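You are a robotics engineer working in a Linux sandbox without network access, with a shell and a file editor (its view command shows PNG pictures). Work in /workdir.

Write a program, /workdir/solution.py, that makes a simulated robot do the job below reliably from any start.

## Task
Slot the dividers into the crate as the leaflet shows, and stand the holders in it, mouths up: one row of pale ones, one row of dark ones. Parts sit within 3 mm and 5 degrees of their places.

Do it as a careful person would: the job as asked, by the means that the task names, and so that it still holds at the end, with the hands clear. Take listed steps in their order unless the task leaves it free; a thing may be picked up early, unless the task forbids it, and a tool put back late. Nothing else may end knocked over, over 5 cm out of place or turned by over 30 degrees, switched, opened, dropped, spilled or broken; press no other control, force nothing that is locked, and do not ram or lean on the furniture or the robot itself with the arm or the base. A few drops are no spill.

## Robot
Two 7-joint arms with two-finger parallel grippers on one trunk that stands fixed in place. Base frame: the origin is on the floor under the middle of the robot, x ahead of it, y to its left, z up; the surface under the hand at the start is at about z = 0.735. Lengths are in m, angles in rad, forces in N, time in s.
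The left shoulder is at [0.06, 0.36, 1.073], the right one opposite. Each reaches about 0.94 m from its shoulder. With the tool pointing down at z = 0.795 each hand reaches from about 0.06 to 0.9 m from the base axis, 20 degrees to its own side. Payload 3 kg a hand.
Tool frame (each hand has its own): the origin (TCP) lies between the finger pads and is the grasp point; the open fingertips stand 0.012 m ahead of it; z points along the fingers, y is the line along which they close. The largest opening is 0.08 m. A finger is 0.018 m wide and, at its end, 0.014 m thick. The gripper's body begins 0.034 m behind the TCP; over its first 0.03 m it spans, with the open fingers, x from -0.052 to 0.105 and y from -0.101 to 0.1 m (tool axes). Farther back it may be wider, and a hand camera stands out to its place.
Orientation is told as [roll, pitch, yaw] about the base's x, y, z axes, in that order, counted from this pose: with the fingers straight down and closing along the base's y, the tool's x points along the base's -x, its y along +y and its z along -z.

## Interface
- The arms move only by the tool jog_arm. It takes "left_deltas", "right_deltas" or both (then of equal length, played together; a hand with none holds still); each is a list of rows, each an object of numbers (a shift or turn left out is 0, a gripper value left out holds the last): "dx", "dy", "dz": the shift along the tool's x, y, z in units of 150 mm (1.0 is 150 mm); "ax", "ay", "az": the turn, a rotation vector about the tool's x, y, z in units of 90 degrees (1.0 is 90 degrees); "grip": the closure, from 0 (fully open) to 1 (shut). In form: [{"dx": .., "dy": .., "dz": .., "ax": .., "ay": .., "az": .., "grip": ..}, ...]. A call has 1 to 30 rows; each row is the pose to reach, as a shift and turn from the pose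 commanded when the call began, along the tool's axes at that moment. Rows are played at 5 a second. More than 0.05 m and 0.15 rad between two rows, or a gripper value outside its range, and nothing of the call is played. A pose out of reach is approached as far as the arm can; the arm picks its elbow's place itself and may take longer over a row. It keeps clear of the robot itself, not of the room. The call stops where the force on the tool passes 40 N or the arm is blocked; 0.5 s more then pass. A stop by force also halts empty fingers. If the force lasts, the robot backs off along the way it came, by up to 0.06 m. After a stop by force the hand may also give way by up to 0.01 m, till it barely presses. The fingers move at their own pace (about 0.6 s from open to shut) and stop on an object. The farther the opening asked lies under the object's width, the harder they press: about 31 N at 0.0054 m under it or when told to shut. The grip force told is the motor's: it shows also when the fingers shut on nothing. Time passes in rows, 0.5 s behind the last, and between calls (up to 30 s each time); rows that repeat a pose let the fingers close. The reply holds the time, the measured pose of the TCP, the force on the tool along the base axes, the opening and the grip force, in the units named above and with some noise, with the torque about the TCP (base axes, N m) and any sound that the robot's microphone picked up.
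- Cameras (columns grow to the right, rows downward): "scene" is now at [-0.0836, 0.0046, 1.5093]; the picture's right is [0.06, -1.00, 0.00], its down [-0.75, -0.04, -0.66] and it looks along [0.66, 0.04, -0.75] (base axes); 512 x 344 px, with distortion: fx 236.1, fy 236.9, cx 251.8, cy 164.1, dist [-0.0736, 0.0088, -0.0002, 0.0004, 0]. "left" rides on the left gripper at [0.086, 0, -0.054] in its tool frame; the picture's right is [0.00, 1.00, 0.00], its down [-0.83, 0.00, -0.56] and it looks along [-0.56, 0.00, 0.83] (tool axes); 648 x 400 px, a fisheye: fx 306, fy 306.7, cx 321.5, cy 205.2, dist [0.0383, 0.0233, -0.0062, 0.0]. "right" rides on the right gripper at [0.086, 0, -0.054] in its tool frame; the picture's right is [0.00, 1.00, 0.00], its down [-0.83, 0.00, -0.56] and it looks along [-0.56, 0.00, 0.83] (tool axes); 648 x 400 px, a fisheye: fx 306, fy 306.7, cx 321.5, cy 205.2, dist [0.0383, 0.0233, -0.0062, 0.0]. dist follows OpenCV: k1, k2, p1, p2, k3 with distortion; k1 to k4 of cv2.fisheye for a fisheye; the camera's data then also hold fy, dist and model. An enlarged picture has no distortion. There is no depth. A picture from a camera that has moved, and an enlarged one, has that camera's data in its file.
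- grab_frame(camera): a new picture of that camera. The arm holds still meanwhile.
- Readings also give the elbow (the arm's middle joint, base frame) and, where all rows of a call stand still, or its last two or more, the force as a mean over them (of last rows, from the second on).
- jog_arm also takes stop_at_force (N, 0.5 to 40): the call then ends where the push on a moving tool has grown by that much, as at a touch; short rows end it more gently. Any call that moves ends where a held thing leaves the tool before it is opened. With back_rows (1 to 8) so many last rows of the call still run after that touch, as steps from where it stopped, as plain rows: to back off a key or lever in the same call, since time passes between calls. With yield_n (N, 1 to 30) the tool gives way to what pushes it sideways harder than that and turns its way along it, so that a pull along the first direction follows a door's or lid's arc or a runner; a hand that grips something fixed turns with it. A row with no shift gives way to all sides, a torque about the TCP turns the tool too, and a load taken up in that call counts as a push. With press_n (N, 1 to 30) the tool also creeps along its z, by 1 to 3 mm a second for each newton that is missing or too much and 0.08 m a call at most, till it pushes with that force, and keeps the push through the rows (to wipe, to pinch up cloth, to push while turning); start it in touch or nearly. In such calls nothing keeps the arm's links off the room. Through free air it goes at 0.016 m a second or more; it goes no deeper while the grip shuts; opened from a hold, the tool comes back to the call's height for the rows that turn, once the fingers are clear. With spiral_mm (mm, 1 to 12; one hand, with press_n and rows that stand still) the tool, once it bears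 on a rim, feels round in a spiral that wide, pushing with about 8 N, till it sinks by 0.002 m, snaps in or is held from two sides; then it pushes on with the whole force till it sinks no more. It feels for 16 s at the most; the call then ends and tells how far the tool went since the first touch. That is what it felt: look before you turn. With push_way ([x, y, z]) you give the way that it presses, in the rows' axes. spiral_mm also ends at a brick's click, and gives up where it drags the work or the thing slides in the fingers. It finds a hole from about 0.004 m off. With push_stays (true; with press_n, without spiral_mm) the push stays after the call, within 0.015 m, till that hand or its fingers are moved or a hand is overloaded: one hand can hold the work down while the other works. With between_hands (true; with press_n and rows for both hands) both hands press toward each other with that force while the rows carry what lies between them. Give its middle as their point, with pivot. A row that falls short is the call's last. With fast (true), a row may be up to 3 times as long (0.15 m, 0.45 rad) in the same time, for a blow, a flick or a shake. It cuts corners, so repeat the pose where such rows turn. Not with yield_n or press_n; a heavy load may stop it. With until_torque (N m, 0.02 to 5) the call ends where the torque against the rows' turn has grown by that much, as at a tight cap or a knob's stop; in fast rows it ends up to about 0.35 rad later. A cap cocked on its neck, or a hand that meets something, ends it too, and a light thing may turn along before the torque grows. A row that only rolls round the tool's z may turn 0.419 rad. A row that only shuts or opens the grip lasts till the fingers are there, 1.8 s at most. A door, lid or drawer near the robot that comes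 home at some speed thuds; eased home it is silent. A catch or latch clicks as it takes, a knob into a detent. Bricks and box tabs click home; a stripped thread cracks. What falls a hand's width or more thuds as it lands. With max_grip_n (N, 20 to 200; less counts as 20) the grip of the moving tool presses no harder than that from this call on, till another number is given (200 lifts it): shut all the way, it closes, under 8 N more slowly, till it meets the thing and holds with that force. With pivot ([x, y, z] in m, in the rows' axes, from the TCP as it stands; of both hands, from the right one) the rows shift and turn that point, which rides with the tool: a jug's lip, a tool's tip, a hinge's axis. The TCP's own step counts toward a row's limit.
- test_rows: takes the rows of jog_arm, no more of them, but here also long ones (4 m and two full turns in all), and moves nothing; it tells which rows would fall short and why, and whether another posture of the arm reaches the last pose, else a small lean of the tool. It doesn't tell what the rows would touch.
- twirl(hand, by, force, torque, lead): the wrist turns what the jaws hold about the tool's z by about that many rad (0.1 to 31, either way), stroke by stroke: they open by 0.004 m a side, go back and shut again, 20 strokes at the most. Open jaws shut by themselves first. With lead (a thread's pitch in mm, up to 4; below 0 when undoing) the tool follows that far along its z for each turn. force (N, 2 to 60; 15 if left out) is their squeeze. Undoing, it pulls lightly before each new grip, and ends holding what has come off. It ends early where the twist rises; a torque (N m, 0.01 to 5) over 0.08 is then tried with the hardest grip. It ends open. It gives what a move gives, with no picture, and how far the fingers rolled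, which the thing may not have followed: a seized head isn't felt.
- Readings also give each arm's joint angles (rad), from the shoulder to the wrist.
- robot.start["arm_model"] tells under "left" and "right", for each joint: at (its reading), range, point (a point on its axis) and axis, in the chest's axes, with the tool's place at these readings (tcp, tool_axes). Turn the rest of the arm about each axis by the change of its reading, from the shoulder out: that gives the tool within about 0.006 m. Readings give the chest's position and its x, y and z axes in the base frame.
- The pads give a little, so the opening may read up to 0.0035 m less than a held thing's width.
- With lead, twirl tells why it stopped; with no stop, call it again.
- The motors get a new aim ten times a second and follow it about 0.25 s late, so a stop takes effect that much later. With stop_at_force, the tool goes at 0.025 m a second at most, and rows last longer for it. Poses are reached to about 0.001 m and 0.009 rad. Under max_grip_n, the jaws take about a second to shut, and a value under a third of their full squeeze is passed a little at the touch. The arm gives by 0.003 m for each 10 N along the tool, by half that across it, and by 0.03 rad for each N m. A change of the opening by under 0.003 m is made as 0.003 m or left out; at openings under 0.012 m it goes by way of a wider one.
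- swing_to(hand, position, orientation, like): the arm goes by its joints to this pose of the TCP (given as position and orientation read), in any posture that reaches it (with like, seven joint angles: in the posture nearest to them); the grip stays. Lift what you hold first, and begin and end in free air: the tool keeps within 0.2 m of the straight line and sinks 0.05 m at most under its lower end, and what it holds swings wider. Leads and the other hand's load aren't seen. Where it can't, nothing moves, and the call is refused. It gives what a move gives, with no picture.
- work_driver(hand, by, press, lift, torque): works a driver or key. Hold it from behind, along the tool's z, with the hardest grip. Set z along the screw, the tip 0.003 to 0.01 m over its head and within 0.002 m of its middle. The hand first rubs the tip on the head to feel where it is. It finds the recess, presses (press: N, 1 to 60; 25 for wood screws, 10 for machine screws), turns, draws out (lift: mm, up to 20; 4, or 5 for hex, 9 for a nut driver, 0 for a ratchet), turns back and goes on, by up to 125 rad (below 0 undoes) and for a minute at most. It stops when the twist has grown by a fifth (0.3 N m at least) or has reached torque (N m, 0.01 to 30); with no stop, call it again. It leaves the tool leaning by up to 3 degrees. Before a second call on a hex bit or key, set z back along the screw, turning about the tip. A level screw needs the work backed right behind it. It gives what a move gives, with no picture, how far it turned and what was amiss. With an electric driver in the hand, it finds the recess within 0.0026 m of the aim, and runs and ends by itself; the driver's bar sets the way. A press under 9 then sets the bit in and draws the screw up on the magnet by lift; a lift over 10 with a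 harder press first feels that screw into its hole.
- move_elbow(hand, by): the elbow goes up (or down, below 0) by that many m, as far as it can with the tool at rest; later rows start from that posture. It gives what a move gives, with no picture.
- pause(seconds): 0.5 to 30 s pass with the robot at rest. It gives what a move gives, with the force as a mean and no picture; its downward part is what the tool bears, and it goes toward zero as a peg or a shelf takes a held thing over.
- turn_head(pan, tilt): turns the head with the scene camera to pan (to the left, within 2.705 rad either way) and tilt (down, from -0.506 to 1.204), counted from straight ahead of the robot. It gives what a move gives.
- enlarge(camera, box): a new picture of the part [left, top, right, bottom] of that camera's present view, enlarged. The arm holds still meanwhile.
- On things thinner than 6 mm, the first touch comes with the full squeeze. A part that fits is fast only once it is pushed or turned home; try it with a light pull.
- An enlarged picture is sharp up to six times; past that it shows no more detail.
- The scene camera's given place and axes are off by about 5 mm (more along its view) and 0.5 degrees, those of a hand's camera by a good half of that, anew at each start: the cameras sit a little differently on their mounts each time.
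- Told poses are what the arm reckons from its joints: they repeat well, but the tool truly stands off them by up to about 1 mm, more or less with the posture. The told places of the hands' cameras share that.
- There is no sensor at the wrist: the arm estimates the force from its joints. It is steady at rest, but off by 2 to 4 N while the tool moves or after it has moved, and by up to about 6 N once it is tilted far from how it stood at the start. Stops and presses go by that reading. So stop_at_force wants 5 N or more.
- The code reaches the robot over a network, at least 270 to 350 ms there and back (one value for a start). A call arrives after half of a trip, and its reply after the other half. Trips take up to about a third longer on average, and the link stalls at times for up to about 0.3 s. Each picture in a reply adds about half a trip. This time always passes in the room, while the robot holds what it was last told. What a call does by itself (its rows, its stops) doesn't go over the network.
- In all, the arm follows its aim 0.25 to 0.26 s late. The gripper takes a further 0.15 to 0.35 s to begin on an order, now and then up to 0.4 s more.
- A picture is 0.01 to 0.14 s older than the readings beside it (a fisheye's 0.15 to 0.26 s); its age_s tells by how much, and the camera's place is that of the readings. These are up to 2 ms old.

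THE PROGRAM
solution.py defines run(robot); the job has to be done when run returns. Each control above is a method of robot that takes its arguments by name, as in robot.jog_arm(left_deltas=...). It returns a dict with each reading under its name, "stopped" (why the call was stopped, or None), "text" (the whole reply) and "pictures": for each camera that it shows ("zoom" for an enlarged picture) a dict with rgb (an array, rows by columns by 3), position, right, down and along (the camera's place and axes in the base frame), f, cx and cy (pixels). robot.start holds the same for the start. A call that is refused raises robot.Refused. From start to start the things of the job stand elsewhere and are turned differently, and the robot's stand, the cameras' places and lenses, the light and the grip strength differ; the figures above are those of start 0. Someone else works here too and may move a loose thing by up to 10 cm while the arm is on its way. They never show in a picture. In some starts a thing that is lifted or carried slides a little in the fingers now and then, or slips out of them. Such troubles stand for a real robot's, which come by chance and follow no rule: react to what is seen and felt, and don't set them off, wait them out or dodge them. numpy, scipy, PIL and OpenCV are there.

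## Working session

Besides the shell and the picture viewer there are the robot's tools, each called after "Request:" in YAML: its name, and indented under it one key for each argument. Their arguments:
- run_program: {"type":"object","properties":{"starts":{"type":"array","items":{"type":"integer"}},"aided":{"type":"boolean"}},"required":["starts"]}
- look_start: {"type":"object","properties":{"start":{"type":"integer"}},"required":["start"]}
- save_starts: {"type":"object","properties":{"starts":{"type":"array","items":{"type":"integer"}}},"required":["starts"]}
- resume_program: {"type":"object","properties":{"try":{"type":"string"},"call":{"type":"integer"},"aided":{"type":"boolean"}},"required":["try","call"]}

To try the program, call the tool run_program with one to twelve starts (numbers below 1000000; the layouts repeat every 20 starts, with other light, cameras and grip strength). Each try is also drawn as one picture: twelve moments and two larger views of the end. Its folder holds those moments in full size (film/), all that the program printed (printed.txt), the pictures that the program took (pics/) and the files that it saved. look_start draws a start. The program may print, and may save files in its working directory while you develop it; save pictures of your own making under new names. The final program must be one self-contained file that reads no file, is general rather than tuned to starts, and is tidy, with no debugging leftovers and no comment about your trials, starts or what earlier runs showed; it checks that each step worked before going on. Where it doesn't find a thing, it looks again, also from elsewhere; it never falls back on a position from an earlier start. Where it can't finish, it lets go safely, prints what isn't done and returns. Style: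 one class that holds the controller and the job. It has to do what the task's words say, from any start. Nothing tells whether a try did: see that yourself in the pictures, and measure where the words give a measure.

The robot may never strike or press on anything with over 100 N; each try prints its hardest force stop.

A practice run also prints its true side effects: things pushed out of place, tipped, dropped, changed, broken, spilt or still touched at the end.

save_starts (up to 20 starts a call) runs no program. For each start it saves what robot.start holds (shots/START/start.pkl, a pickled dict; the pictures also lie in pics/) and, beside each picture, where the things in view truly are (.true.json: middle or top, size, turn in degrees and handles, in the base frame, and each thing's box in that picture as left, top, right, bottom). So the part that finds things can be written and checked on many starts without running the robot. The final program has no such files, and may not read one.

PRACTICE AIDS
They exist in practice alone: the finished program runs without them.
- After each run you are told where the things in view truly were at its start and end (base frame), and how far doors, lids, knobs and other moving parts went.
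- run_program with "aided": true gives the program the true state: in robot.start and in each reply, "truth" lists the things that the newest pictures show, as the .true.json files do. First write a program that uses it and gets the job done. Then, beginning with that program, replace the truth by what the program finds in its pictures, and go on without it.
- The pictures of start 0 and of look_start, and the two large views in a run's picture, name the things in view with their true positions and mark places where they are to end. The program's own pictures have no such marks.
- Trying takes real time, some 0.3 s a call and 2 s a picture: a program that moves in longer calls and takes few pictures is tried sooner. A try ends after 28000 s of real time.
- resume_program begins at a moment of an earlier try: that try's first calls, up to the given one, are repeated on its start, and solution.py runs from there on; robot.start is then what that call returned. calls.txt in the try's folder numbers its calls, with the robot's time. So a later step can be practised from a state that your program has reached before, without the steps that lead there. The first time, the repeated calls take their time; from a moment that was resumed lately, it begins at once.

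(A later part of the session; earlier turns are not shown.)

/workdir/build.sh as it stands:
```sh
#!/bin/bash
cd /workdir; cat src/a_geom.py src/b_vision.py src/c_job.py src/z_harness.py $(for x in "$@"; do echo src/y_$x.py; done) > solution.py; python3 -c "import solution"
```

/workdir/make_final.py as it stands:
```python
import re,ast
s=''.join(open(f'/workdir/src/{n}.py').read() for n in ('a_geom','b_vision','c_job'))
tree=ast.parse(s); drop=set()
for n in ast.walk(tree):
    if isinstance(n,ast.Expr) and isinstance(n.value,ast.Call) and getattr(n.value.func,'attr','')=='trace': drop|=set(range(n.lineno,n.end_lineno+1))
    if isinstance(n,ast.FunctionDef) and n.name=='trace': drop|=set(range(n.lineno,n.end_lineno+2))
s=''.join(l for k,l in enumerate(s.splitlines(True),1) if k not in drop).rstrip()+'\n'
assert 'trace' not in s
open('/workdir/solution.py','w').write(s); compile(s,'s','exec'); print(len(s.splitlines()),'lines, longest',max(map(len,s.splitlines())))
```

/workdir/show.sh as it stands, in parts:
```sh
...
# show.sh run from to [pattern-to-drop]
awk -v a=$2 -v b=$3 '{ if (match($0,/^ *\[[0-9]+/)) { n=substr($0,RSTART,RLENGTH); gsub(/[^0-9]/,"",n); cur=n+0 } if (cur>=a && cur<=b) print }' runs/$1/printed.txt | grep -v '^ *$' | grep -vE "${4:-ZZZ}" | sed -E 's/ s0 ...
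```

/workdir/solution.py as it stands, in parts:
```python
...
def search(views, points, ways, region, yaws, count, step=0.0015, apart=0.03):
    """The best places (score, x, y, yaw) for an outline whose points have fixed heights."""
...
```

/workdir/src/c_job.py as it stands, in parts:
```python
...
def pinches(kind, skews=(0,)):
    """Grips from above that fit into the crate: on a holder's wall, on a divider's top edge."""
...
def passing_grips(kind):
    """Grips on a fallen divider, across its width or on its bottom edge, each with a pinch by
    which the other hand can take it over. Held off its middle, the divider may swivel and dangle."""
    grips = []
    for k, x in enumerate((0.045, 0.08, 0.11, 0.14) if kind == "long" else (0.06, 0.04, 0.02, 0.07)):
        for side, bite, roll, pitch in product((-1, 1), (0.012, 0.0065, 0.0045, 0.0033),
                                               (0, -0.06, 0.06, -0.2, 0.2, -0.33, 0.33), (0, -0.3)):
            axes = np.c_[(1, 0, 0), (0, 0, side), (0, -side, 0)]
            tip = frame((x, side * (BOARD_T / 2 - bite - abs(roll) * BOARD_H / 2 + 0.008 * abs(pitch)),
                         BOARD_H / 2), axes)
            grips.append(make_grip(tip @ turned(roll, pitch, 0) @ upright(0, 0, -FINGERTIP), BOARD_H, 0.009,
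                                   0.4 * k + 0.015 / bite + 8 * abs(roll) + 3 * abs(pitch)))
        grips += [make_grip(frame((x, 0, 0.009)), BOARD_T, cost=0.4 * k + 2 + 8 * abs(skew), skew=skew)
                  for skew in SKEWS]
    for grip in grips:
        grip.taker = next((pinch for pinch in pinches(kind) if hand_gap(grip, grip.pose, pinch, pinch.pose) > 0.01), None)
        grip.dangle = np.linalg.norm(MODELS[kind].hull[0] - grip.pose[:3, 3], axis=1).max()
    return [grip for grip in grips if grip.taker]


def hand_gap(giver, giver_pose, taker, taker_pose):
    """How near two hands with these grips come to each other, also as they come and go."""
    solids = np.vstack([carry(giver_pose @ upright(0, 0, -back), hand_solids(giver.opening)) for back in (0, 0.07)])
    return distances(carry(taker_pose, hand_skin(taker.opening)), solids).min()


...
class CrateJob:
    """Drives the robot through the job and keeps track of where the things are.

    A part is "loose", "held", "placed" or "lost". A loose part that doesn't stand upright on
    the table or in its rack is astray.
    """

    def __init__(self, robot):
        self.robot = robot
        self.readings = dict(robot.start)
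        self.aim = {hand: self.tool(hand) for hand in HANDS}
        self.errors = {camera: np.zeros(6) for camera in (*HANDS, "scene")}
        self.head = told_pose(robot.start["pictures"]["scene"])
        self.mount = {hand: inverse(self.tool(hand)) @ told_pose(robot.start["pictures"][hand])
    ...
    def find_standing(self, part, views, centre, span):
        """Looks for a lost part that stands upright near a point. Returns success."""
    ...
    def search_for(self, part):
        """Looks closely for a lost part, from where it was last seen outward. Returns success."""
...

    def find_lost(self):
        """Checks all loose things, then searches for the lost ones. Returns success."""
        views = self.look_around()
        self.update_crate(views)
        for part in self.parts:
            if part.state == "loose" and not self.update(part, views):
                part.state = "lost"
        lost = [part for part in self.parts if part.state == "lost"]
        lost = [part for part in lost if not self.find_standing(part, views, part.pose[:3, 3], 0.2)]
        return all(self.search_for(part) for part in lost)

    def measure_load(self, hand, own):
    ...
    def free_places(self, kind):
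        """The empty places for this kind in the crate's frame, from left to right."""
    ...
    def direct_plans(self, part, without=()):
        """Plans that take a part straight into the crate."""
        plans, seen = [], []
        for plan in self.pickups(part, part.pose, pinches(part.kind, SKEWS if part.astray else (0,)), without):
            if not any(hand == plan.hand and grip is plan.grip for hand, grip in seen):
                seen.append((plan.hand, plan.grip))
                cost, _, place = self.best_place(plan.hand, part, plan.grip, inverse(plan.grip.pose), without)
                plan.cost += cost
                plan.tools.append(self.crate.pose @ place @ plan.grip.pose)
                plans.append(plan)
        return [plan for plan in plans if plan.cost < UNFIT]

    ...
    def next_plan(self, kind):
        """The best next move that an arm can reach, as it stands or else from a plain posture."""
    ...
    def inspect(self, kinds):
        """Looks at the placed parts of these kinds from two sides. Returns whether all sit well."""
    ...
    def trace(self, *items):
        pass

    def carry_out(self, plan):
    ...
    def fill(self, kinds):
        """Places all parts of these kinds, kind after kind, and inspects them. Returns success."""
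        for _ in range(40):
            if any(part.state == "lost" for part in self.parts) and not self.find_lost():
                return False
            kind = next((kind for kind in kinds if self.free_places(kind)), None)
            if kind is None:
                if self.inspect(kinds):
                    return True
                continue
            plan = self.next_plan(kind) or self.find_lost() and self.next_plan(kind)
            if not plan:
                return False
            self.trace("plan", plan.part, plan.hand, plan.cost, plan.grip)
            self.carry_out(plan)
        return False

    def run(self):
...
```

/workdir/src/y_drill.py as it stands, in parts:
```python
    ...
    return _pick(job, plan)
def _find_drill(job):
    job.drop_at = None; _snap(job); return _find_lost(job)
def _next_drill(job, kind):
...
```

```bash
cd /workdir && grep -H "\] fallen" runs/0{17,18,19,20,21,22,23,24}_*/printed.txt | sed -E 's/runs\///; s/\/printed.txt//; s/ e\[.*//' | cut -c1-170
```

```text
017_start44:[226 459s] fallen pale(0.332,-0.199,0.766 y156.8 l86.7 s0.76) fit[s0.78 n796
018_start12:[69 168s] fallen long(0.511,-0.000,0.810 y89.8 l90.0 s0.77 err -1.0,-1.4,1.5 -0.2d t90) fit[s0.81 n1031
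018_start12:[165 392s] fallen short(0.566,-0.106,0.797 y-136.1 l67.1 s0.68 err -1.0,-1.3,2.5 -0.1d t68) fit[s0.79 n482
018_start12:[415 1198s] fallen pale(0.778,0.010,0.890 y-131.1 l68.0 s0.82 err 64.6,-55.6,95.8 -36.1d t0) fit[s0.62 n127
018_start14:[69 174s] fallen long(0.444,0.104,0.754 y84.9 l52.9 s0.78 err 0.6,-0.9,0.6 -0.1d t53) fit[s0.83 n1117
018_start14:[118 330s] fallen long(0.449,0.102,0.738 y84.6 l89.9 s0.78 err 0.3,0.5,-0.1 -0.4d t90) fit[s0.84 n1108
018_start14:[151 446s] fallen long(0.442,0.032,0.738 y84.8 l89.8 s0.78 err 0.3,-0.3,-0.2 -0.2d t90) fit[s0.84 n1179
018_start14:[182 552s] fallen long(0.440,0.001,0.739 y84.4 l89.9 s0.78 err 1.2,-0.2,0.7 0.4d t90) fit[s0.73 n1229
018_start14:[212 655s] fallen long(0.437,-0.031,0.738 y84.1 l90.2 s0.78 err -0.0,0.4,0.5 0.1d t90) fit[s0.79 n1164
018_start14:[245 776s] fallen long(0.434,-0.062,0.739 y83.2 l90.1 s0.78 err 0.9,0.6,0.8 0.2d t90) fit[s0.75 n1193
018_start14:[274 876s] fallen long(0.423,-0.152,0.738 y82.8 l89.8 s0.78 err 1.0,-0.1,0.3 -0.2d t90) fit[s0.74 n1440
018_start14:[386 1144s] fallen short(0.656,-0.099,0.744 y179.9 l75.1 s0.70 err 0.1,1.3,-0.5 -0.1d t74) fit[s0.81 n549
018_start14:[484 1370s] fallen short(0.688,-0.098,0.737 y180.0 l89.9 s0.70 err -0.2,0.7,-0.6 -0.0d t90) fit[s0.79 n616
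018_start14:[515 1477s] fallen short(0.690,-0.099,0.738 y177.5 l89.6 s0.70 err -0.0,0.5,-0.3 -0.5d t89) fit[s0.80 n663
018_start14:[546 1584s] fallen short(0.692,-0.101,0.738 y174.7 l89.8 s0.70 err 0.4,0.6,-0.2 -0.3d t90) fit[s0.77 n669
018_start14:[576 1689s] fallen short(0.693,-0.101,0.737 y174.6 l90.1 s0.70 err 0.3,0.6,-0.6 -0.4d t90) fit[s0.79 n663
018_start14:[606 1793s] fallen short(0.695,-0.102,0.738 y173.6 l90.2 s0.70 err 0.2,0.9,-0.5 -0.4d t90) fit[s0.80 n664
018_start14:[637 1899s] fallen short(0.697,-0.104,0.738 y171.5 l90.0 s0.70 err 0.4,0.2,-0.5 -0.5d t90) fit[s0.79 n697
018_start18:[69 173s] fallen long(0.495,0.112,0.777 y94.1 l90.1 s0.77 err -0.3,-0.8,-0.8 0.1d t90) fit[s0.82 n1353
018_start18:[153 380s] fallen short(0.540,-0.153,0.764 y-17.1 l89.8 s0.73 err 0.6,-0.1,-0.1 -0.1d t90) fit[s0.83 n516
018_start18:[245 590s] fallen short(0.589,-0.186,0.764 y179.7 l89.7 s0.72 err -0.3,-0.7,-0.1 -0.3d t90) fit[s0.84 n618
018_start18:[431 994s] fallen pale(0.404,0.452,0.766 y-152.4 l86.9 s0.80 err -1.1,-0.4,-1.3 1.6d t87) fit[s0.75 n704
018_start18:[579 1301s] fallen pale(0.383,0.406,0.766 y174.5 l87.1 s0.80 err -0.2,0.0,-1.0 -6.5d t87) fit[s0.72 n920
018_start21:[121 265s] fallen short(0.581,-0.085,0.739 y-171.0 l89.9 s0.70 err 0.6,0.4,0.8 -0.0d t90) fit[s0.81 n551
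018_start21:[231 539s] fallen short(0.512,-0.097,0.739 y-171.3 l90.0 s0.70 err 0.5,0.3,0.8 -0.3d t90) fit[s0.73 n603
018_start21:[368 833s] fallen pale(0.622,0.520,0.766 y63.1 l86.9 s0.78 err -0.2,1.8,-0.8 -10.9d t87) fit[s0.80 n646
018_start7:[69 162s] fallen long(0.499,0.092,0.762 y97.7 l20.6 s0.77 err -0.1,-0.4,0.2 -0.3d t20) fit[s0.90 n828
018_start7:[134 372s] fallen long(0.501,0.097,0.763 y97.7 l15.3 s0.77 err -0.0,-0.7,0.4 -0.3d t15) fit[s0.87 n825
018_start7:[164 472s] fallen long(0.502,0.098,0.763 y97.5 l13.6 s0.77 err -0.7,-0.4,0.2 0.5d t14) fit[s0.87 n790
018_start7:[194 572s] fallen long(0.503,0.099,0.764 y97.4 l11.7 s0.77 err -0.4,-0.0,-0.5 0.4d t12) fit[s0.84 n858
018_start7:[227 682s] fallen long(0.503,0.099,0.764 y97.2 l10.9 s0.77 err -0.3,0.3,-0.4 0.2d t11) fit[s0.84 n883
018_start7:[256 782s] fallen long(0.504,0.100,0.764 y97.4 l8.9 s0.77 err 0.3,0.1,0.3 0.4d t9) fit[s0.81 n768
018_start7:[306 940s] fallen long(0.505,0.100,0.763 y-82.5 l9.0 s0.77 err 0.7,0.4,-0.9 0.5d t9) fit[s0.80 n1056
018_start7:[338 1069s] fallen long(0.505,0.100,0.764 y97.4 l8.9 s0.77 err 0.6,0.1,-0.5 0.4d t9) fit[s0.80 n1057
018_start7:[372 1180s] fallen long(0.504,0.100,0.764 y-82.5 l9.0 s0.77 err 0.4,0.2,-0.3 0.5d t9) fit[s0.79 n1059
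018_start7:[403 1282s] fallen long(0.506,0.100,0.763 y97.4 l8.7 s0.77 err 0.5,0.1,-0.8 0.4d t9) fit[s0.80 n1044
018_start7:[434 1383s] fallen long(0.505,0.100,0.764 y97.4 l8.7 s0.77 err 0.4,0.2,-0.2 0.4d t9) fit[s0.81 n1054
018_start7:[464 1485s] fallen long(0.506,0.100,0.764 y-82.6 l6.4 s0.77 err 0.5,-0.6,-0.4 0.4d t6) fit[s0.76 n1038
018_start9:[69 172s] fallen long(0.406,-0.001,0.808 y90.0 l89.7 s0.74 err -0.2,-0.4,-0.0 0.0d t90) fit[s0.79 n1095
018_start9:[165 388s] fallen short(0.511,-0.217,0.784 y89.0 l90.6 s0.72 err -0.5,0.2,-0.3 -0.0d t90) fit[s0.78 n566
018_start9:[265 608s] fallen short(0.495,-0.303,0.764 y158.8 l90.1 s0.69 err -0.7,0.2,0.5 -0.2d t90) fit[s0.87 n462
018_start9:[308 731s] fallen short(0.470,0.410,0.738 y-6.6 l89.9 s0.69 err -0.4,-0.1,-0.2 0.4d t90) fit[s0.84 n753
018_start9:[391 954s] fallen short(0.472,0.424,0.738 y-9.2 l90.1 s0.69 err -0.3,-0.7,-0.0 -0.2d t90) fit[s0.81 n801
018_start9:[420 1053s] fallen short(0.482,0.495,0.738 y-9.3 l90.2 s0.69 err -0.8,-0.8,-0.3 -0.3d t90) fit[s0.82 n878
018_start9:[558 1347s] fallen pale(0.234,0.303,0.767 y120.9 l86.9 s0.80 err -1.6,0.7,-0.1 -15.1d t87) fit[s0.80 n557
018_start9:[788 1839s] fallen pale(0.419,0.403,0.767 y177.1 l87.1 s0.80 err -0.8,-0.4,-0.4 -4.9d t87) fit[s0.71 n918
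018_start9:[845 1992s] fallen pale(0.424,0.401,0.766 y175.6 l87.0 s0.80 err -1.5,-0.1,-0.6 -4.4d t87) fit[s0.72 n920
018_start9:[876 2091s] fallen pale(0.356,0.406,0.767 y-165.5 l86.9 s0.80 err -1.5,-0.9,-0.4 -0.5d t87) fit[s0.76 n779
018_start9:[942 2246s] fallen pale(0.393,0.410,0.766 y174.2 l87.0 s0.80 err -0.9,-0.1,-0.6 -4.8d t87) fit[s0.74 n897
020_start18:[33 1053s] fallen dark(0.544,0.366,0.767 y-56.7 l87.3 s0.73 err 0.0,-0.4,-0.5 10.3d t87) fit[s0.70 n796
021_start11:[154 645s] fallen pale(0.779,-0.097,0.886 y127.2 l117.6 s0.83 err 64.2,-206.7,91.8 -44.8d t0) fit[s0.55 n101
021_start11:[274 1239s] fallen pale(0.779,-0.096,0.887 y126.3 l118.3 s0.83 err 64.5,-206.5,92.8 44.3d t0) fit[s0.54 n101
021_start11:[370 1786s] fallen pale(0.780,-0.221,0.888 y-117.3 l126.5 s0.89 err 65.0,-330.7,93.6 -19.3d t0) fit[s0.58 n141
021_start11:[503 2415s] fallen pale(0.777,-0.097,0.882 y125.7 l118.7 s0.83 err 62.0,-206.8,88.3 43.7d t0) fit[s0.53 n106
021_start11:[514 2477s] fallen pale(0.931,-0.366,0.902 y158.8 l176.2 s0.89 err 216.4,-475.9,108.1 -13.2d t0) fit[s0.67 n199
021_start3:[68 160s] fallen pale(0.486,0.314,0.766 y-163.1 l86.9 s0.77 err -0.6,-0.9,-1.1 2.9d t87) fit[s0.74 n731
021_start3:[118 300s] fallen pale(0.605,0.637,0.767 y63.4 l86.7 s0.73 err 0.8,0.7,-0.2 -10.6d t87) fit[s0.76 n668
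021_start3:[254 615s] fallen pale(0.566,0.446,0.766 y107.7 l86.9 s0.62 err 0.1,0.6,-0.9 -7.3d t87) fit[s0.77 n564
021_start3:[421 996s] fallen dark(0.413,-0.406,0.767 y-102.5 l87.4 s0.57 err -0.9,0.5,0.5 16.5d t87) fit[s0.79 n647
021_start9:[68 157s] fallen pale(0.523,-0.547,0.766 y-18.8 l86.8 s0.78 err 0.4,0.1,-0.7 2.2d t87) fit[s0.73 n614
021_start9:[140 344s] fallen pale(0.173,0.276,0.772 y-156.0 l85.2 s0.80 err -1.6,-0.9,0.6 -38.0d t85) fit[s0.79 n848
021_start9:[356 895s] fallen pale(0.870,-0.323,0.877 y-111.0 l171.7 s0.77 err 368.6,-213.3,75.5 -24.0d t0) fit[s0.81 n118
021_start9:[420 982s] fallen pale(0.202,0.281,0.771 y-153.4 l85.5 s0.80 err -1.8,-0.7,0.7 -28.4d t85) fit[s0.79 n624
022_start46:[232 444s] fallen pale(0.496,0.292,0.804 y-82.2 l53.0 s0.78) fit[s0.82 n774
022_start53:[399 682s] fallen dark(0.420,0.369,0.768 y-162.1 l87.1 s0.61) fit[s0.76 n751
023_start1:[188 383s] fallen short(0.588,-0.112,0.752 y-0.2 l59.1 s0.76 err 0.7,-0.3,0.5 -0.2d t60) fit[s0.79 n652
023_start1:[251 565s] fallen short(0.587,-0.104,0.744 y0.6 l78.0 s0.76 err 0.2,0.0,1.5 -0.4d t81) fit[s0.81 n695
023_start14:[69 177s] fallen long(0.388,0.097,0.764 y-77.5 l89.7 s0.79 err 0.7,0.0,0.2 -0.5d t90) fit[s0.82 n1286
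023_start14:[165 395s] fallen short(0.606,-0.118,0.753 y-179.8 l127.0 s0.73 err 0.5,1.0,0.0 0.2d t126) fit[s0.76 n539
023_start16:[132 282s] fallen short(0.557,-0.121,0.763 y4.0 l7.7 s0.71 err -0.1,-0.1,-1.2 -0.0d t8) fit[s0.80 n548
023_start16:[237 511s] fallen short(0.581,-0.303,0.756 y-74.5 l73.2 s0.69 err 0.4,-0.0,-1.5 0.5d t73) fit[s0.84 n563
023_start25:[69 175s] fallen long(0.388,-0.100,0.737 y91.0 l91.0 s0.74 err 0.0,-0.0,-0.6 0.0d t90) fit[s0.82 n983
023_start25:[135 402s] fallen long(0.391,-0.209,0.738 y91.2 l89.8 s0.74 err 0.3,0.2,-0.2 0.2d t90) fit[s0.80 n1140
023_start25:[165 505s] fallen long(0.387,-0.229,0.738 y86.8 l89.8 s0.74 err 0.3,0.1,0.0 -0.2d t90) fit[s0.77 n1296
023_start25:[198 621s] fallen long(0.382,-0.357,0.737 y87.5 l89.7 s0.74 err 0.9,0.9,-0.6 0.5d t90) fit[s0.75 n1549
023_start25:[353 959s] fallen short(0.540,-0.296,0.737 y178.9 l91.0 s0.71 err 0.9,0.2,-1.1 -0.1d t90) fit[s0.78 n427
023_start3:[79 208s] fallen long(0.520,0.088,0.738 y103.2 l89.8 s0.77 err 0.1,-0.0,-0.5 0.2d t90) fit[s0.86 n1159
023_start3:[130 373s] fallen long(0.513,0.131,0.737 y102.7 l90.0 s0.77 err -0.4,0.3,-0.6 -0.3d t90) fit[s0.82 n1228
023_start3:[213 580s] fallen short(0.653,-0.251,0.765 y174.5 l90.2 s0.72 err 0.1,0.5,0.7 -0.5d t90) fit[s0.86 n514
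023_start3:[340 846s] fallen short(0.577,-0.184,0.763 y18.2 l94.7 s0.70 err 0.2,0.4,0.8 0.2d t95) fit[s0.79 n461
023_start7:[69 168s] fallen long(0.478,0.111,0.752 y-85.1 l56.1 s0.78 err -0.9,-0.6,0.0 -0.1d t57) fit[s0.81 n1066
023_start7:[137 338s] fallen short(0.606,-0.045,0.798 y-14.9 l79.0 s0.70 err -0.7,-0.0,-0.2 0.1d t79) fit[s0.73 n460
023_start7:[244 578s] fallen short(0.693,-0.221,0.765 y175.5 l89.7 s0.74 err 0.4,1.1,1.5 0.5d t90) fit[s0.78 n595
024_start1:[110 240s] fallen short(0.515,-0.171,0.766 y-179.6 l40.0 s0.70 err 0.8,0.1,0.6 0.4d t40) fit[s0.84 n482
024_start1:[144 357s] fallen short(0.503,-0.195,0.756 y0.6 l89.9 s0.70 err -0.3,0.3,-0.5 0.6d t90) fit[s0.78 n579
024_start1:[277 655s] fallen short(0.558,-0.212,0.764 y-174.6 l90.3 s0.74 err -0.2,-0.8,0.0 -0.6d t90) fit[s0.78 n456
024_start14:[100 229s] fallen short(0.566,-0.225,0.765 y0.1 l39.8 s0.73 err 0.5,0.4,-1.0 0.1d t40) fit[s0.75 n316
024_start14:[150 385s] fallen short(0.569,-0.247,0.764 y2.9 l89.6 s0.73 err 0.8,1.1,-0.3 0.9d t90) fit[s0.78 n464
024_start14:[270 657s] fallen short(0.586,-0.156,0.763 y-177.4 l90.5 s0.68 err -0.3,0.1,-0.7 -0.4d t90) fit[s0.79 n566
024_start21:[101 227s] fallen short(0.570,-0.087,0.739 y-169.8 l91.5 s0.70 err 0.3,1.1,0.8 0.2d t90) fit[s0.77 n549
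024_start21:[163 385s] fallen short(0.576,-0.153,0.765 y167.1 l90.7 s0.73 err 0.6,0.6,0.7 0.1d t90) fit[s0.77 n545
024_start21:[265 663s] fallen short(0.520,-0.099,0.738 y-169.7 l90.5 s0.70 err 0.9,0.0,0.5 0.3d t90) fit[s0.78 n615
```

```bash
cd /workdir && cp src/c_job.py tmp/c_job_before_missing.py && python3 - <<'E'
p='src/c_job.py'; s=open(p).read()
def rep(a,b):
    global s
    assert s.count(a)==1,(s.count(a),a); s=s.replace(a,b)
rep('''    A part is "loose", "held", "placed" or "lost". A loose part that doesn't stand upright on
    the table or in its rack is astray.
''','''    A part is "loose", "held", "placed", "lost" or, once a search for it has failed, "missing".
    A loose part that doesn't stand upright on the table or in its rack is astray.
''')
rep('''    def find_lost(self):
        """Checks all loose things, then searches for the lost ones. Returns success."""
''','''    def find_lost(self, states):
        """Checks all loose things, then searches for the parts that are in these states."""
''')
rep('''        lost = [part for part in self.parts if part.state == "lost"]
        lost = [part for part in lost if not self.find_standing(part, views, part.pose[:3, 3], 0.2)]
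        return all(self.search_for(part) for part in lost)
''','''        lost = [part for part in self.parts if part.state in states]
        for part in [part for part in lost if not self.find_standing(part, views, part.pose[:3, 3], 0.2)]:
            if not self.search_for(part):
                part.state = "missing"
''')
rep('''        for _ in range(40):
            if any(part.state == "lost" for part in self.parts) and not self.find_lost():
                return False
            kind = next((kind for kind in kinds if self.free_places(kind)), None)
            if kind is None:
                if self.inspect(kinds):
                    return True
                continue
            plan = self.next_plan(kind) or self.find_lost() and self.next_plan(kind)
            if not plan:
                return False
            self.trace("plan", plan.part, plan.hand, plan.cost, plan.grip)
            self.carry_out(plan)
        return False
''','''        stuck = False
        for _ in range(40):
            if stuck or any(part.state == "lost" for part in self.parts):
                self.find_lost(("lost", "missing") if stuck else ("lost",))
            kind = next((kind for kind in kinds if self.free_places(kind)), None)
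            if kind is None and self.inspect(kinds):
                return True
            plan = kind and self.next_plan(kind)
            if plan:
                self.trace("plan", plan.part, plan.hand, plan.cost, plan.grip)
                self.carry_out(plan)
            elif kind and stuck:
                return False
            stuck = bool(kind) and not plan
        return False
''')
rep('''                plan.cost += cost
                plan.tools.append(self.crate.pose @ place @ plan.grip.pose)
''','''                plan.tools.append(self.crate.pose @ place @ plan.grip.pose)
                plan.cost += cost + 2 * np.linalg.norm((plan.tools[1] - plan.tools[0])[:3, 3])
''')
open(p,'w').write(s)
E
cat src/y_snap.py; sed -i 's/def _find_drill(job):/def _find_drill(job, *a):/; s/return _find_lost(job)/return _find_lost(job, *a)/' src/y_drill.py
```

```text
# dev: saves the state at each search and rescue
def _snap(job):
    _pickle.dump(({k: v for k, v in vars(job).items() if k != "robot"}, dict(job.robot.start), job.robot.truth, None), open(f"snap_{job.robot.n}.pkl", "wb"))
_find_lost, _next_plan = CrateJob.find_lost, CrateJob.next_plan
def _find_t(job):
    _snap(job); return _find_lost(job)
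def _next_t(job, kind):
    if any(p.astray and p.state == "loose" for p in job.parts): _snap(job)
    return _next_plan(job, kind)
CrateJob.find_lost, CrateJob.next_plan = _find_t, _next_t
```

```bash
cd /workdir && python3 - <<'E'
p='src/c_job.py'; s=open(p).read()
def rep(a,b):
    global s
    assert s.count(a)==1,(s.count(a),a); s=s.replace(a,b)
rep('''            if kind is None and self.inspect(kinds):
                return True
            plan = kind and self.next_plan(kind)
''','''            if kind is None:
                if self.inspect(kinds):
                    return True
                continue
            plan = self.next_plan(kind)
''')
rep('''            elif kind and stuck:
                return False
            stuck = bool(kind) and not plan
''','''            elif stuck:
                return False
            stuck = not plan
''')
open(p,'w').write(s)
E
sed -i 's/def _find_t(job):/def _find_t(job, *a):/; s/return _find_lost(job)/return _find_lost(job, *a)/' src/y_snap.py; python3 make_final.py; awk 'length>120{print FILENAME": "FNR": "length}' solution.py; python3 -m pyflakes solution.py 2>&1 | head; ./build.sh snap
```

```text
1835 lines, longest 122
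solution.py: 738: 122
python3.13: No module named pyflakes
```

```bash
cd /workdir && python3 - <<'E'
p='src/c_job.py'; s=open(p).read()
a='''        grip.taker = next((pinch for pinch in pinches(kind) if hand_gap(grip, grip.pose, pinch, pinch.pose) > 0.01), None)
'''
b='''        takers = (pinch for pinch in pinches(kind) if hand_gap(grip, grip.pose, pinch, pinch.pose) > 0.01)
        grip.taker = next(takers, None)
'''
assert s.count(a)==1; open(p,'w').write(s.replace(a,b))
E
python3 make_final.py; cat > lint.py <<'E'
import ast,re,collections
s=open('/workdir/solution.py').read(); t=ast.parse(s)
words=collections.Counter(re.findall(r'[A-Za-z_][A-Za-z_0-9]*',s))
for n in ast.walk(t):
    if isinstance(n,ast.FunctionDef):
        if words[n.name]<2: print('unused def',n.name)
        loads={m.id for m in ast.walk(n) if isinstance(m,ast.Name) and isinstance(m.ctx,ast.Load)}
        for a in n.args.args:
            if a.arg not in loads and a.arg!='self': print('unused arg',n.name,a.arg)
            if a.arg=='self' and 'self' not in loads: print('no self',n.name)
        for m in ast.walk(n):
            if isinstance(m,ast.Name) and isinstance(m.ctx,ast.Store) and m.id not in loads and m.id!='_': print('unused local',n.name,m.id)
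for n in t.body:
    for m in ast.walk(n) if isinstance(n,(ast.Assign,)) else ():
        if isinstance(m,ast.Name) and isinstance(m.ctx,ast.Store) and words[m.id]<2: print('unused const',m.id)
    if isinstance(n,(ast.Import,ast.ImportFrom)):
        for a in n.names:
            if words[a.asname or a.name]<2: print('unused import',a.name)
for n in ast.walk(t):
    if isinstance(n,ast.Call) and getattr(n.func,'id','')=='Record':
        for k in n.keywords:
            if k.arg and not re.search(r'\.'+k.arg+r'\b',s): print('unused field',k.arg)
print([i+1 for i,l in enumerate(s.split('\n')) if len(l)>120 or l!=l.rstrip()], '\n\n\n\n' in s)
E
python3 lint.py; grep -n "#" solution.py | cut -c1-160; ./build.sh snap
```

```text
1836 lines, longest 119
unused def __init__
[] False
16:CRATE_X, CRATE_Y, CRATE_H = 0.161, 0.085, 0.070      # half length, half width, height
18:PITCH, SLOT = 0.076, 0.007                           # spacing of the cells, width of a groove
21:MOUTH, FOOT, HOLDER_H = 0.0347, 0.0289, 0.1175       # a holder's half widths and its height
26:GRAZE = 0.004                                        # floors are taken as so much lower: fingertips may touch them
32:# ---------------------------------------------------------------------------------- geometry
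137:# ------------------------------------------------------------------------------- wire models
309:# ------------------------------------------------------------------------------------ vision
600:    room = np.full(inner + 2 * margin, 100, np.int8)           # mm to the nearest thing
652:# ------------------------------------------------------------------------ controller and job
658:COUNTS = {"long": 1, "short": 3, "pale": 4, "dark": 4}        # in the leaflet's order
660:SAFE_HEIGHT = HOLDER_H + 0.02                                 # over the crate's floor
661:SAFE_LEVEL = TABLE + CRATE_FLOOR + SAFE_HEIGHT                # what is carried stays over this
662:FLAT = (0.01, 0.01, 0, 0, 0, 0.1)                             # leeways of a thing's pose
668:UNFIT = 20                                                    # a cost that rules a plan out
772:        self.lane = NO_SOLIDS                                 # room that has been cleared for a hand
774:    # ---- moving
946:    # ---- taking pictures
1010:    # ---- finding and measuring things
1049:        if kind in ("long", "short"):                         # the crate's walls look like dividers
1276:    # ---- planning
1523:    # ---- handling parts
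1782:    # ---- the job
```

Request:
run_program:
  starts: [54,55,56,57,58,59,60,61,62,63]

```text
start 54: the program ran to its end; ended at 774 s after 419 calls; force stops 0; side effects: none; picture: runs/025_start54/film.png
truly, at the start (base frame, m): carrying crate middle [0.571, 0.11, 0.77], turned -102.0 degrees; long divider middle [0.385, 0.1, 0.772], turned -90.0 degrees; short divider middle [0.59, -0.15, 0.772], turned 0.0 degrees; short divider middle [0.59, -0.205, 0.772], turned 0.0 degrees; short divider middle [0.59, -0.26, 0.772], turned 0.0 degrees; bare holder middle [0.364, 0.329, 0.794], turned 12.0 degrees; bare holder middle [0.732, 0.493, 0.794], turned -34.0 degrees; bare holder middle [0.606, 0.457, 0.794], turned -20.0 degrees; bare holder middle [0.634, -0.359, 0.794], turned -11.0 degrees; stained holder middle [0.416, 0.445, 0.794], turned -156.0 degrees; stained holder middle [0.522, 0.355, 0.794], turned -86.0 degrees; stained holder middle [0.365, 0.569, 0.794], turned -91.0 degrees; stained holder middle [0.434, -0.162, 0.794], turned 9.0 degrees
truly, at the end (base frame, m): carrying crate middle [0.571, 0.11, 0.77], turned -102.0 degrees; long divider middle [0.571, 0.11, 0.772], turned -102.0 degrees; short divider middle [0.555, 0.036, 0.772], turned -12.0 degrees; short divider middle [0.587, 0.185, 0.772], turned 168.0 degrees; bare holder middle [0.633, 0.214, 0.802], turned -102.0 degrees; bare holder middle [0.6, 0.067, 0.802], turned -102.0 degrees; bare holder middle [0.616, 0.14, 0.802], turned -102.0 degrees; bare holder middle [0.584, -0.01, 0.802], turned -12.0 degrees; stained holder middle [0.541, 0.156, 0.802], turned 168.0 degrees; stained holder middle [0.558, 0.231, 0.802], turned -12.0 degrees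; stained holder middle [0.528, 0.081, 0.802], turned 168.0 degrees; stained holder middle [0.51, 0.005, 0.802], turned -12.0 degrees

start 55: the program ran to its end; ended at 837 s after 485 calls; force stops 0; side effects: none; picture: runs/025_start55/film.png
truly, at the start (base frame, m): carrying crate middle [0.508, 0.088, 0.77], turned 81.0 degrees; long divider middle [0.335, 0.1, 0.772], turned -90.0 degrees; short divider middle [0.54, -0.15, 0.772], turned 0.0 degrees; short divider middle [0.54, -0.205, 0.772], turned 0.0 degrees; short divider middle [0.54, -0.26, 0.772], turned 0.0 degrees; bare holder middle [0.342, 0.341, 0.794], turned -15.0 degrees; bare holder middle [0.477, 0.493, 0.794], turned -118.0 degrees; bare holder middle [0.732, 0.314, 0.794], turned 9.0 degrees; bare holder middle [0.357, -0.28, 0.794], turned 25.0 degrees; stained holder middle [0.368, 0.504, 0.794], turned -22.0 degrees; stained holder middle [0.568, 0.361, 0.794], turned -178.0 degrees; stained holder middle [0.639, 0.56, 0.794], turned -158.0 degrees; stained holder middle [0.335, -0.174, 0.794], turned 18.0 degrees; leaflet middle [0.784, -0.008, 0.868], turned -104.0 degrees; work gloves middle [0.852, 0.548, 0.748], turned -78.0 degrees
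truly, at the end (base frame, m): carrying crate middle [0.508, 0.088, 0.77], turned 81.0 degrees; long divider middle [0.507, 0.088, 0.772], turned -99.0 degrees; short divider middle [0.495, 0.013, 0.772], turned 171.0 degrees; short divider middle [0.507, 0.088, 0.772], turned 171.0 degrees; short divider middle [0.52, 0.163, 0.772], turned -9.0 degrees; bare holder middle [0.564, 0.193, 0.802], turned -10.0 degrees; bare holder middle [0.414, 0.358, 0.794], turned 45.0 degrees; bare holder middle [0.732, 0.314, 0.794], turned 9.0 degrees; bare holder middle [0.526, -0.031, 0.802], turned 81.0 degrees; stained holder middle [0.368, 0.504, 0.794], turned -22.0 degrees; stained holder middle [0.568, 0.361, 0.794], turned -178.0 degrees; stained holder middle [0.639, 0.56, 0.794], turned -158.0 degrees; stained holder middle [0.327, -0.166, 0.794], turned 28.0 degrees

start 56: the program ran to its end; ended at 1581 s after 477 calls; force stops 0; side effects: cr bare on the floor; picture: runs/025_start56/film.png
truly, at the start (base frame, m): carrying crate middle [0.512, 0.061, 0.77], turned -90.0 degrees; long divider middle [0.385, 0.05, 0.772], turned -90.0 degrees; short divider middle [0.59, -0.2, 0.772], turned 0.0 degrees; short divider middle [0.59, -0.255, 0.772], turned 0.0 degrees; short divider middle [0.59, -0.31, 0.772], turned 0.0 degrees; bare holder middle [0.418, 0.308, 0.794], turned -163.0 degrees; bare holder middle [0.517, 0.501, 0.794], turned -71.0 degrees; bare holder middle [0.736, 0.274, 0.794], turned 101.0 degrees; bare holder middle [0.442, -0.396, 0.794], turned 170.0 degrees; stained holder middle [0.397, 0.477, 0.794], turned 57.0 degrees; stained holder middle [0.56, 0.309, 0.794], turned 47.0 degrees; stained holder middle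 [0.679, 0.401, 0.794], turned -97.0 degrees; stained holder middle [0.442, -0.284, 0.794], turned 71.0 degrees; leaflet middle [0.843, -0.037, 0.868], turned -81.0 degrees
truly, at the end (base frame, m): carrying crate middle [0.512, 0.061, 0.77], turned -90.0 degrees; long divider middle [0.512, 0.061, 0.772], turned -90.0 degrees; short divider middle [0.512, -0.015, 0.772], turned 0.0 degrees; short divider middle [0.512, 0.061, 0.772], turned -180.0 degrees; short divider middle [0.511, 0.137, 0.772], turned 180.0 degrees; bare holder middle [0.551, 0.176, 0.802], turned 180.0 degrees; bare holder middle [0.55, 0.099, 0.802], turned 180.0 degrees; bare holder middle [0.549, 0.024, 0.802], turned 90.0 degrees; stained holder middle [0.397, 0.477, 0.794], turned 57.0 degrees; stained holder middle [0.56, 0.309, 0.794], turned 47.0 degrees; stained holder middle [0.679, 0.401, 0.794], turned -97.0 degrees; stained holder middle [0.442, -0.284, 0.794], turned 71.0 degrees

start 57: the program ran to its end; ended at 730 s after 399 calls; force stops 0; side effects: none; picture: runs/025_start57/film.png
truly, at the start (base frame, m): carrying crate middle [0.693, 0.022, 0.77], turned -82.0 degrees; long divider middle [0.485, 0.05, 0.772], turned -90.0 degrees; short divider middle [0.69, -0.2, 0.772], turned 0.0 degrees; short divider middle [0.69, -0.255, 0.772], turned 0.0 degrees; short divider middle [0.69, -0.31, 0.772], turned 0.0 degrees; bare holder middle [0.49, 0.308, 0.794], turned -76.0 degrees; bare holder middle [0.586, 0.411, 0.794], turned -81.0 degrees; bare holder middle [0.656, 0.523, 0.794], turned -112.0 degrees; bare holder middle [0.522, -0.334, 0.794], turned -155.0 degrees; stained holder middle [0.481, 0.435, 0.794], turned 33.0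 degrees; stained holder middle [0.681, 0.299, 0.794], turned -48.0 degrees; stained holder middle [0.843, 0.419, 0.794], turned -92.0 degrees; stained holder middle [0.519, -0.236, 0.794], turned -93.0 degrees
truly, at the end (base frame, m): carrying crate middle [0.693, 0.022, 0.77], turned -82.0 degrees; long divider middle [0.693, 0.022, 0.772], turned -82.0 degrees; short divider middle [0.693, 0.022, 0.772], turned 8.0 degrees; short divider middle [0.683, 0.098, 0.772], turned -172.0 degrees; bare holder middle [0.715, 0.14, 0.802], turned -82.0 degrees; bare holder middle [0.725, 0.065, 0.802], turned -172.0 degrees; bare holder middle [0.735, -0.01, 0.802], turned -172.0 degrees; bare holder middle [0.747, -0.086, 0.802], turned -172.0 degrees; stained holder middle [0.65, 0.055, 0.802], turned 8.0 degrees; stained holder middle [0.64, 0.13, 0.802], turned -82.0 degrees; stained holder middle [0.661, -0.02, 0.802], turned -82.0 degrees; stained holder middle [0.672, -0.097, 0.802], turned -82.0 degrees

start 58: the program ran to its end; ended at 691 s after 391 calls; force stops 0; side effects: none; picture: runs/025_start58/film.png
truly, at the start (base frame, m): carrying crate middle [0.51, 0.105, 0.77], turned -86.0 degrees; long divider middle [0.385, 0.15, 0.772], turned -90.0 degrees; short divider middle [0.59, -0.1, 0.772], turned 0.0 degrees; short divider middle [0.59, -0.155, 0.772], turned 0.0 degrees; short divider middle [0.59, -0.21, 0.772], turned 0.0 degrees; bare holder middle [0.417, 0.414, 0.794], turned 2.0 degrees; bare holder middle [0.499, 0.563, 0.794], turned -59.0 degrees; bare holder middle [0.697, 0.333, 0.794], turned 170.0 degrees; bare holder middle [0.382, -0.173, 0.794], turned 83.0 degrees; stained holder middle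 [0.382, 0.595, 0.794], turned 169.0 degrees; stained holder middle [0.518, 0.432, 0.794], turned -74.0 degrees; stained holder middle [0.655, 0.477, 0.794], turned -64.0 degrees; stained holder middle [0.639, -0.319, 0.794], turned 177.0 degrees
truly, at the end (base frame, m): carrying crate middle [0.51, 0.105, 0.77], turned -86.0 degrees; short divider middle [0.515, 0.03, 0.772], turned 3.0 degrees; short divider middle [0.506, 0.181, 0.772], turned 4.0 degrees; bare holder middle [0.542, 0.221, 0.802], turned 3.0 degrees; bare holder middle [0.551, 0.071, 0.802], turned -87.0 degrees; bare holder middle [0.545, 0.146, 0.802], turned -177.0 degrees; bare holder middle [0.555, -0.006, 0.802], turned 93.0 degrees; stained holder middle [0.47, 0.142, 0.802], turned 94.0 degrees; stained holder middle [0.465, 0.217, 0.802], turned 4.0 degrees; stained holder middle [0.475, 0.066, 0.802], turned -86.0 degrees; stained holder middle [0.48, -0.012, 0.802], turned -176.0 degrees

start 59: the program ran to its end; ended at 844 s after 467 calls; force stops 0; side effects: none; picture: runs/025_start59/film.png
truly, at the start (base frame, m): carrying crate middle [0.48, 0.051, 0.77], turned -88.0 degrees; long divider middle [0.335, 0.05, 0.772], turned -90.0 degrees; short divider middle [0.54, -0.2, 0.772], turned 0.0 degrees; short divider middle [0.54, -0.255, 0.772], turned 0.0 degrees; short divider middle [0.54, -0.31, 0.772], turned 0.0 degrees; bare holder middle [0.417, 0.303, 0.794], turned 143.0 degrees; bare holder middle [0.48, 0.438, 0.794], turned -156.0 degrees; bare holder middle [0.627, 0.279, 0.794], turned 91.0 degrees; bare holder middle [0.37, -0.401, 0.794], turned -30.0 degrees; stained holder middle [0.367, 0.507, 0.794], turned 102.0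 degrees; stained holder middle [0.645, 0.11, 0.794], turned 99.0 degrees; stained holder middle [0.591, 0.439, 0.794], turned -164.0 degrees; stained holder middle [0.544, -0.421, 0.794], turned 19.0 degrees; leaflet middle [0.827, 0.109, 0.868], turned -98.0 degrees
truly, at the end (base frame, m): carrying crate middle [0.48, 0.051, 0.77], turned -88.0 degrees; long divider middle [0.48, 0.051, 0.772], turned -88.0 degrees; short divider middle [0.482, -0.024, 0.772], turned 2.0 degrees; short divider middle [0.48, 0.052, 0.772], turned 2.0 degrees; short divider middle [0.478, 0.127, 0.772], turned -178.0 degrees; bare holder middle [0.514, 0.166, 0.802], turned 91.0 degrees; bare holder middle [0.519, 0.014, 0.802], turned -179.0 degrees; bare holder middle [0.517, 0.092, 0.802], turned 91.0 degrees; bare holder middle [0.522, -0.062, 0.802], turned 92.0 degrees; stained holder middle [0.441, 0.086, 0.802], turned 1.0 degrees; stained holder middle [0.438, 0.165, 0.802], turned 2.0 degrees; stained holder middle [0.443, 0.013, 0.802], turned -178.0 degrees; stained holder middle [0.446, -0.065, 0.802], turned 2.0 degrees

start 60: the program ran to its end; ended at 975 s after 486 calls; force stops 0; side effects: none; picture: runs/025_start60/film.png
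truly, at the start (base frame, m): carrying crate middle [0.64, -0.001, 0.77], turned 110.0 degrees; long divider middle [0.435, 0.0, 0.772], turned -90.0 degrees; short divider middle [0.64, -0.25, 0.772], turned 0.0 degrees; short divider middle [0.64, -0.305, 0.772], turned 0.0 degrees; short divider middle [0.64, -0.36, 0.772], turned 0.0 degrees; bare holder middle [0.427, 0.214, 0.794], turned 177.0 degrees; bare holder middle [0.556, 0.38, 0.794], turned -85.0 degrees; bare holder middle [0.668, 0.295, 0.794], turned -74.0 degrees; bare holder middle [0.482, -0.383, 0.794], turned 92.0 degrees; stained holder middle [0.45, 0.396, 0.794], turned -169.0 degrees; stained holder middle [0.545, 0.258, 0.794], turned 15.0 degrees; stained holder middle [0.801, 0.391, 0.794], turned -6.0 degrees; stained holder middle [0.504, -0.289, 0.794], turned -84.0 degrees
truly, at the end (base frame, m): carrying crate middle [0.64, -0.001, 0.77], turned 110.0 degrees; long divider middle [0.641, -0.001, 0.772], turned -70.0 degrees; short divider middle [0.64, -0.001, 0.772], turned -159.0 degrees; short divider middle [0.614, 0.07, 0.772], turned -160.0 degrees; bare holder middle [0.636, 0.119, 0.802], turned -159.0 degrees; bare holder middle [0.69, -0.023, 0.802], turned -159.0 degrees; bare holder middle [0.663, 0.048, 0.802], turned -70.0 degrees; bare holder middle [0.716, -0.094, 0.802], turned 111.0 degrees; stained holder middle [0.592, 0.022, 0.802], turned 111.0 degrees; stained holder middle [0.566, 0.093, 0.802], turned 21.0 degrees; stained holder middle [0.617, -0.049, 0.802], turned 20.0 degrees; stained holder middle [0.644, -0.121, 0.802], turned -160.0 degrees

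start 61: the program ran to its end; ended at 699 s after 376 calls; force stops 0; side effects: none; picture: runs/025_start61/film.png
truly, at the start (base frame, m): carrying crate middle [0.534, 0.105, 0.77], turned -78.0 degrees; long divider middle [0.385, 0.1, 0.772], turned -90.0 degrees; short divider middle [0.59, -0.15, 0.772], turned 0.0 degrees; short divider middle [0.59, -0.205, 0.772], turned 0.0 degrees; short divider middle [0.59, -0.26, 0.772], turned 0.0 degrees; bare holder middle [0.382, 0.415, 0.794], turned -55.0 degrees; bare holder middle [0.591, 0.5, 0.794], turned -144.0 degrees; bare holder middle [0.684, 0.37, 0.794], turned -87.0 degrees; bare holder middle [0.643, -0.358, 0.794], turned 32.0 degrees; stained holder middle [0.387, 0.573, 0.794], turned 71.0 degrees; stained holder middle [0.558, 0.39, 0.794], turned -71.0 degrees; stained holder middle [0.714, 0.473, 0.794], turned 28.0 degrees; stained holder middle [0.385, -0.22, 0.794], turned -137.0 degrees; leaflet middle [0.857, 0.082, 0.868], turned -106.0 degrees; marker pen middle [0.89, -0.34, 0.744], turned -65.0 degrees
truly, at the end (base frame, m): carrying crate middle [0.534, 0.105, 0.77], turned -78.0 degrees; long divider middle [0.534, 0.105, 0.772], turned -78.0 degrees; short divider middle [0.55, 0.031, 0.772], turned 12.0 degrees; short divider middle [0.534, 0.105, 0.772], turned 12.0 degrees; short divider middle [0.519, 0.18, 0.772], turned 12.0 degrees; bare holder middle [0.549, 0.224, 0.802], turned -169.0 degrees; bare holder middle [0.564, 0.15, 0.802], turned -168.0 degrees; bare holder middle [0.58, 0.076, 0.802], turned -168.0 degrees; bare holder middle [0.596, 0.0, 0.802], turned 102.0 degrees; stained holder middle [0.489, 0.134, 0.802], turned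 12.0 degrees; stained holder middle [0.475, 0.21, 0.802], turned -78.0 degrees; stained holder middle [0.505, 0.061, 0.802], turned 12.0 degrees; stained holder middle [0.52, -0.015, 0.802], turned -78.0 degrees

start 62: the program ran to its end; ended at 775 s after 427 calls; force stops 0; side effects: none; picture: runs/025_start62/film.png
truly, at the start (base frame, m): carrying crate middle [0.537, -0.025, 0.77], turned -97.0 degrees; long divider middle [0.385, 0.0, 0.772], turned -90.0 degrees; short divider middle [0.59, -0.25, 0.772], turned 0.0 degrees; short divider middle [0.59, -0.305, 0.772], turned 0.0 degrees; short divider middle [0.59, -0.36, 0.772], turned 0.0 degrees; bare holder middle [0.4, 0.257, 0.794], turned 28.0 degrees; bare holder middle [0.504, 0.405, 0.794], turned -14.0 degrees; bare holder middle [0.621, 0.355, 0.794], turned -107.0 degrees; bare holder middle [0.436, -0.394, 0.794], turned 26.0 degrees; stained holder middle [0.393, 0.376, 0.794], turned 15.0 degrees; stained holder middle [0.611, 0.224, 0.794], turned -60.0 degrees; stained holder middle [0.726, 0.391, 0.794], turned -22.0 degrees; stained holder middle [0.427, -0.279, 0.794], turned -14.0 degrees; leaflet middle [0.79, 0.033, 0.868], turned -92.0 degrees
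truly, at the end (base frame, m): carrying crate middle [0.537, -0.025, 0.77], turned -97.0 degrees; long divider middle [0.537, -0.025, 0.772], turned -97.0 degrees; short divider middle [0.528, -0.101, 0.772], turned 173.0 degrees; short divider middle [0.537, -0.025, 0.772], turned 173.0 degrees; short divider middle [0.547, 0.05, 0.772], turned -7.0 degrees; bare holder middle [0.589, 0.084, 0.802], turned -7.0 degrees; bare holder middle [0.579, 0.008, 0.802], turned -7.0 degrees; bare holder middle [0.57, -0.067, 0.802], turned -97.0 degrees; bare holder middle [0.561, -0.145, 0.802], turned 83.0 degrees; stained holder middle [0.514, 0.093, 0.802], turned -97.0 degrees; stained holder middle [0.504, 0.017, 0.802], turned -7.0 degrees; stained holder middle [0.495, -0.058, 0.802], turned -7.0 degrees; stained holder middle [0.485, -0.133, 0.802], turned 83.0 degrees

start 63: the program ran to its end; ended at 1503 s after 643 calls; force stops 0; side effects: none; picture: runs/025_start63/film.png
truly, at the start (base frame, m): carrying crate middle [0.646, 0.077, 0.77], turned -78.0 degrees; long divider middle [0.435, 0.1, 0.772], turned -90.0 degrees; short divider middle [0.64, -0.15, 0.772], turned 0.0 degrees; short divider middle [0.64, -0.205, 0.772], turned 0.0 degrees; short divider middle [0.64, -0.26, 0.772], turned 0.0 degrees; bare holder middle [0.568, 0.329, 0.794], turned -168.0 degrees; bare holder middle [0.589, 0.484, 0.794], turned 74.0 degrees; bare holder middle [0.67, 0.333, 0.794], turned 12.0 degrees; bare holder middle [0.459, -0.345, 0.794], turned -157.0 degrees; stained holder middle [0.456, 0.581, 0.794], turned -78.0 degrees; stained holder middle [0.435, 0.43, 0.794], turned -32.0 degrees; stained holder middle [0.724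, 0.499, 0.794], turned 163.0 degrees; stained holder middle [0.456, -0.157, 0.794], turned 95.0 degrees
truly, at the end (base frame, m): carrying crate middle [0.646, 0.077, 0.77], turned -78.0 degrees; long divider middle [0.647, 0.077, 0.772], turned -78.0 degrees; short divider middle [0.662, 0.003, 0.772], turned 12.0 degrees; short divider middle [0.647, 0.077, 0.772], turned 12.0 degrees; short divider middle [0.631, 0.151, 0.772], turned 12.0 degrees; bare holder middle [0.662, 0.195, 0.802], turned -167.0 degrees; bare holder middle [0.691, 0.047, 0.802], turned 12.0 degrees; bare holder middle [0.455, -0.127, 0.794], turned 45.0 degrees; bare holder middle [0.708, -0.027, 0.802], turned -78.0 degrees; stained holder middle [0.581, 0.179, 0.852], turned -58.0 degrees; stained holder middle [0.507, 0.286, 0.767], turned -62.0 degrees; stained holder middle [0.618, 0.032, 0.802], turned -168.0 degrees; stained holder middle [0.633, -0.042, 0.802], turned 102.0 degrees
```

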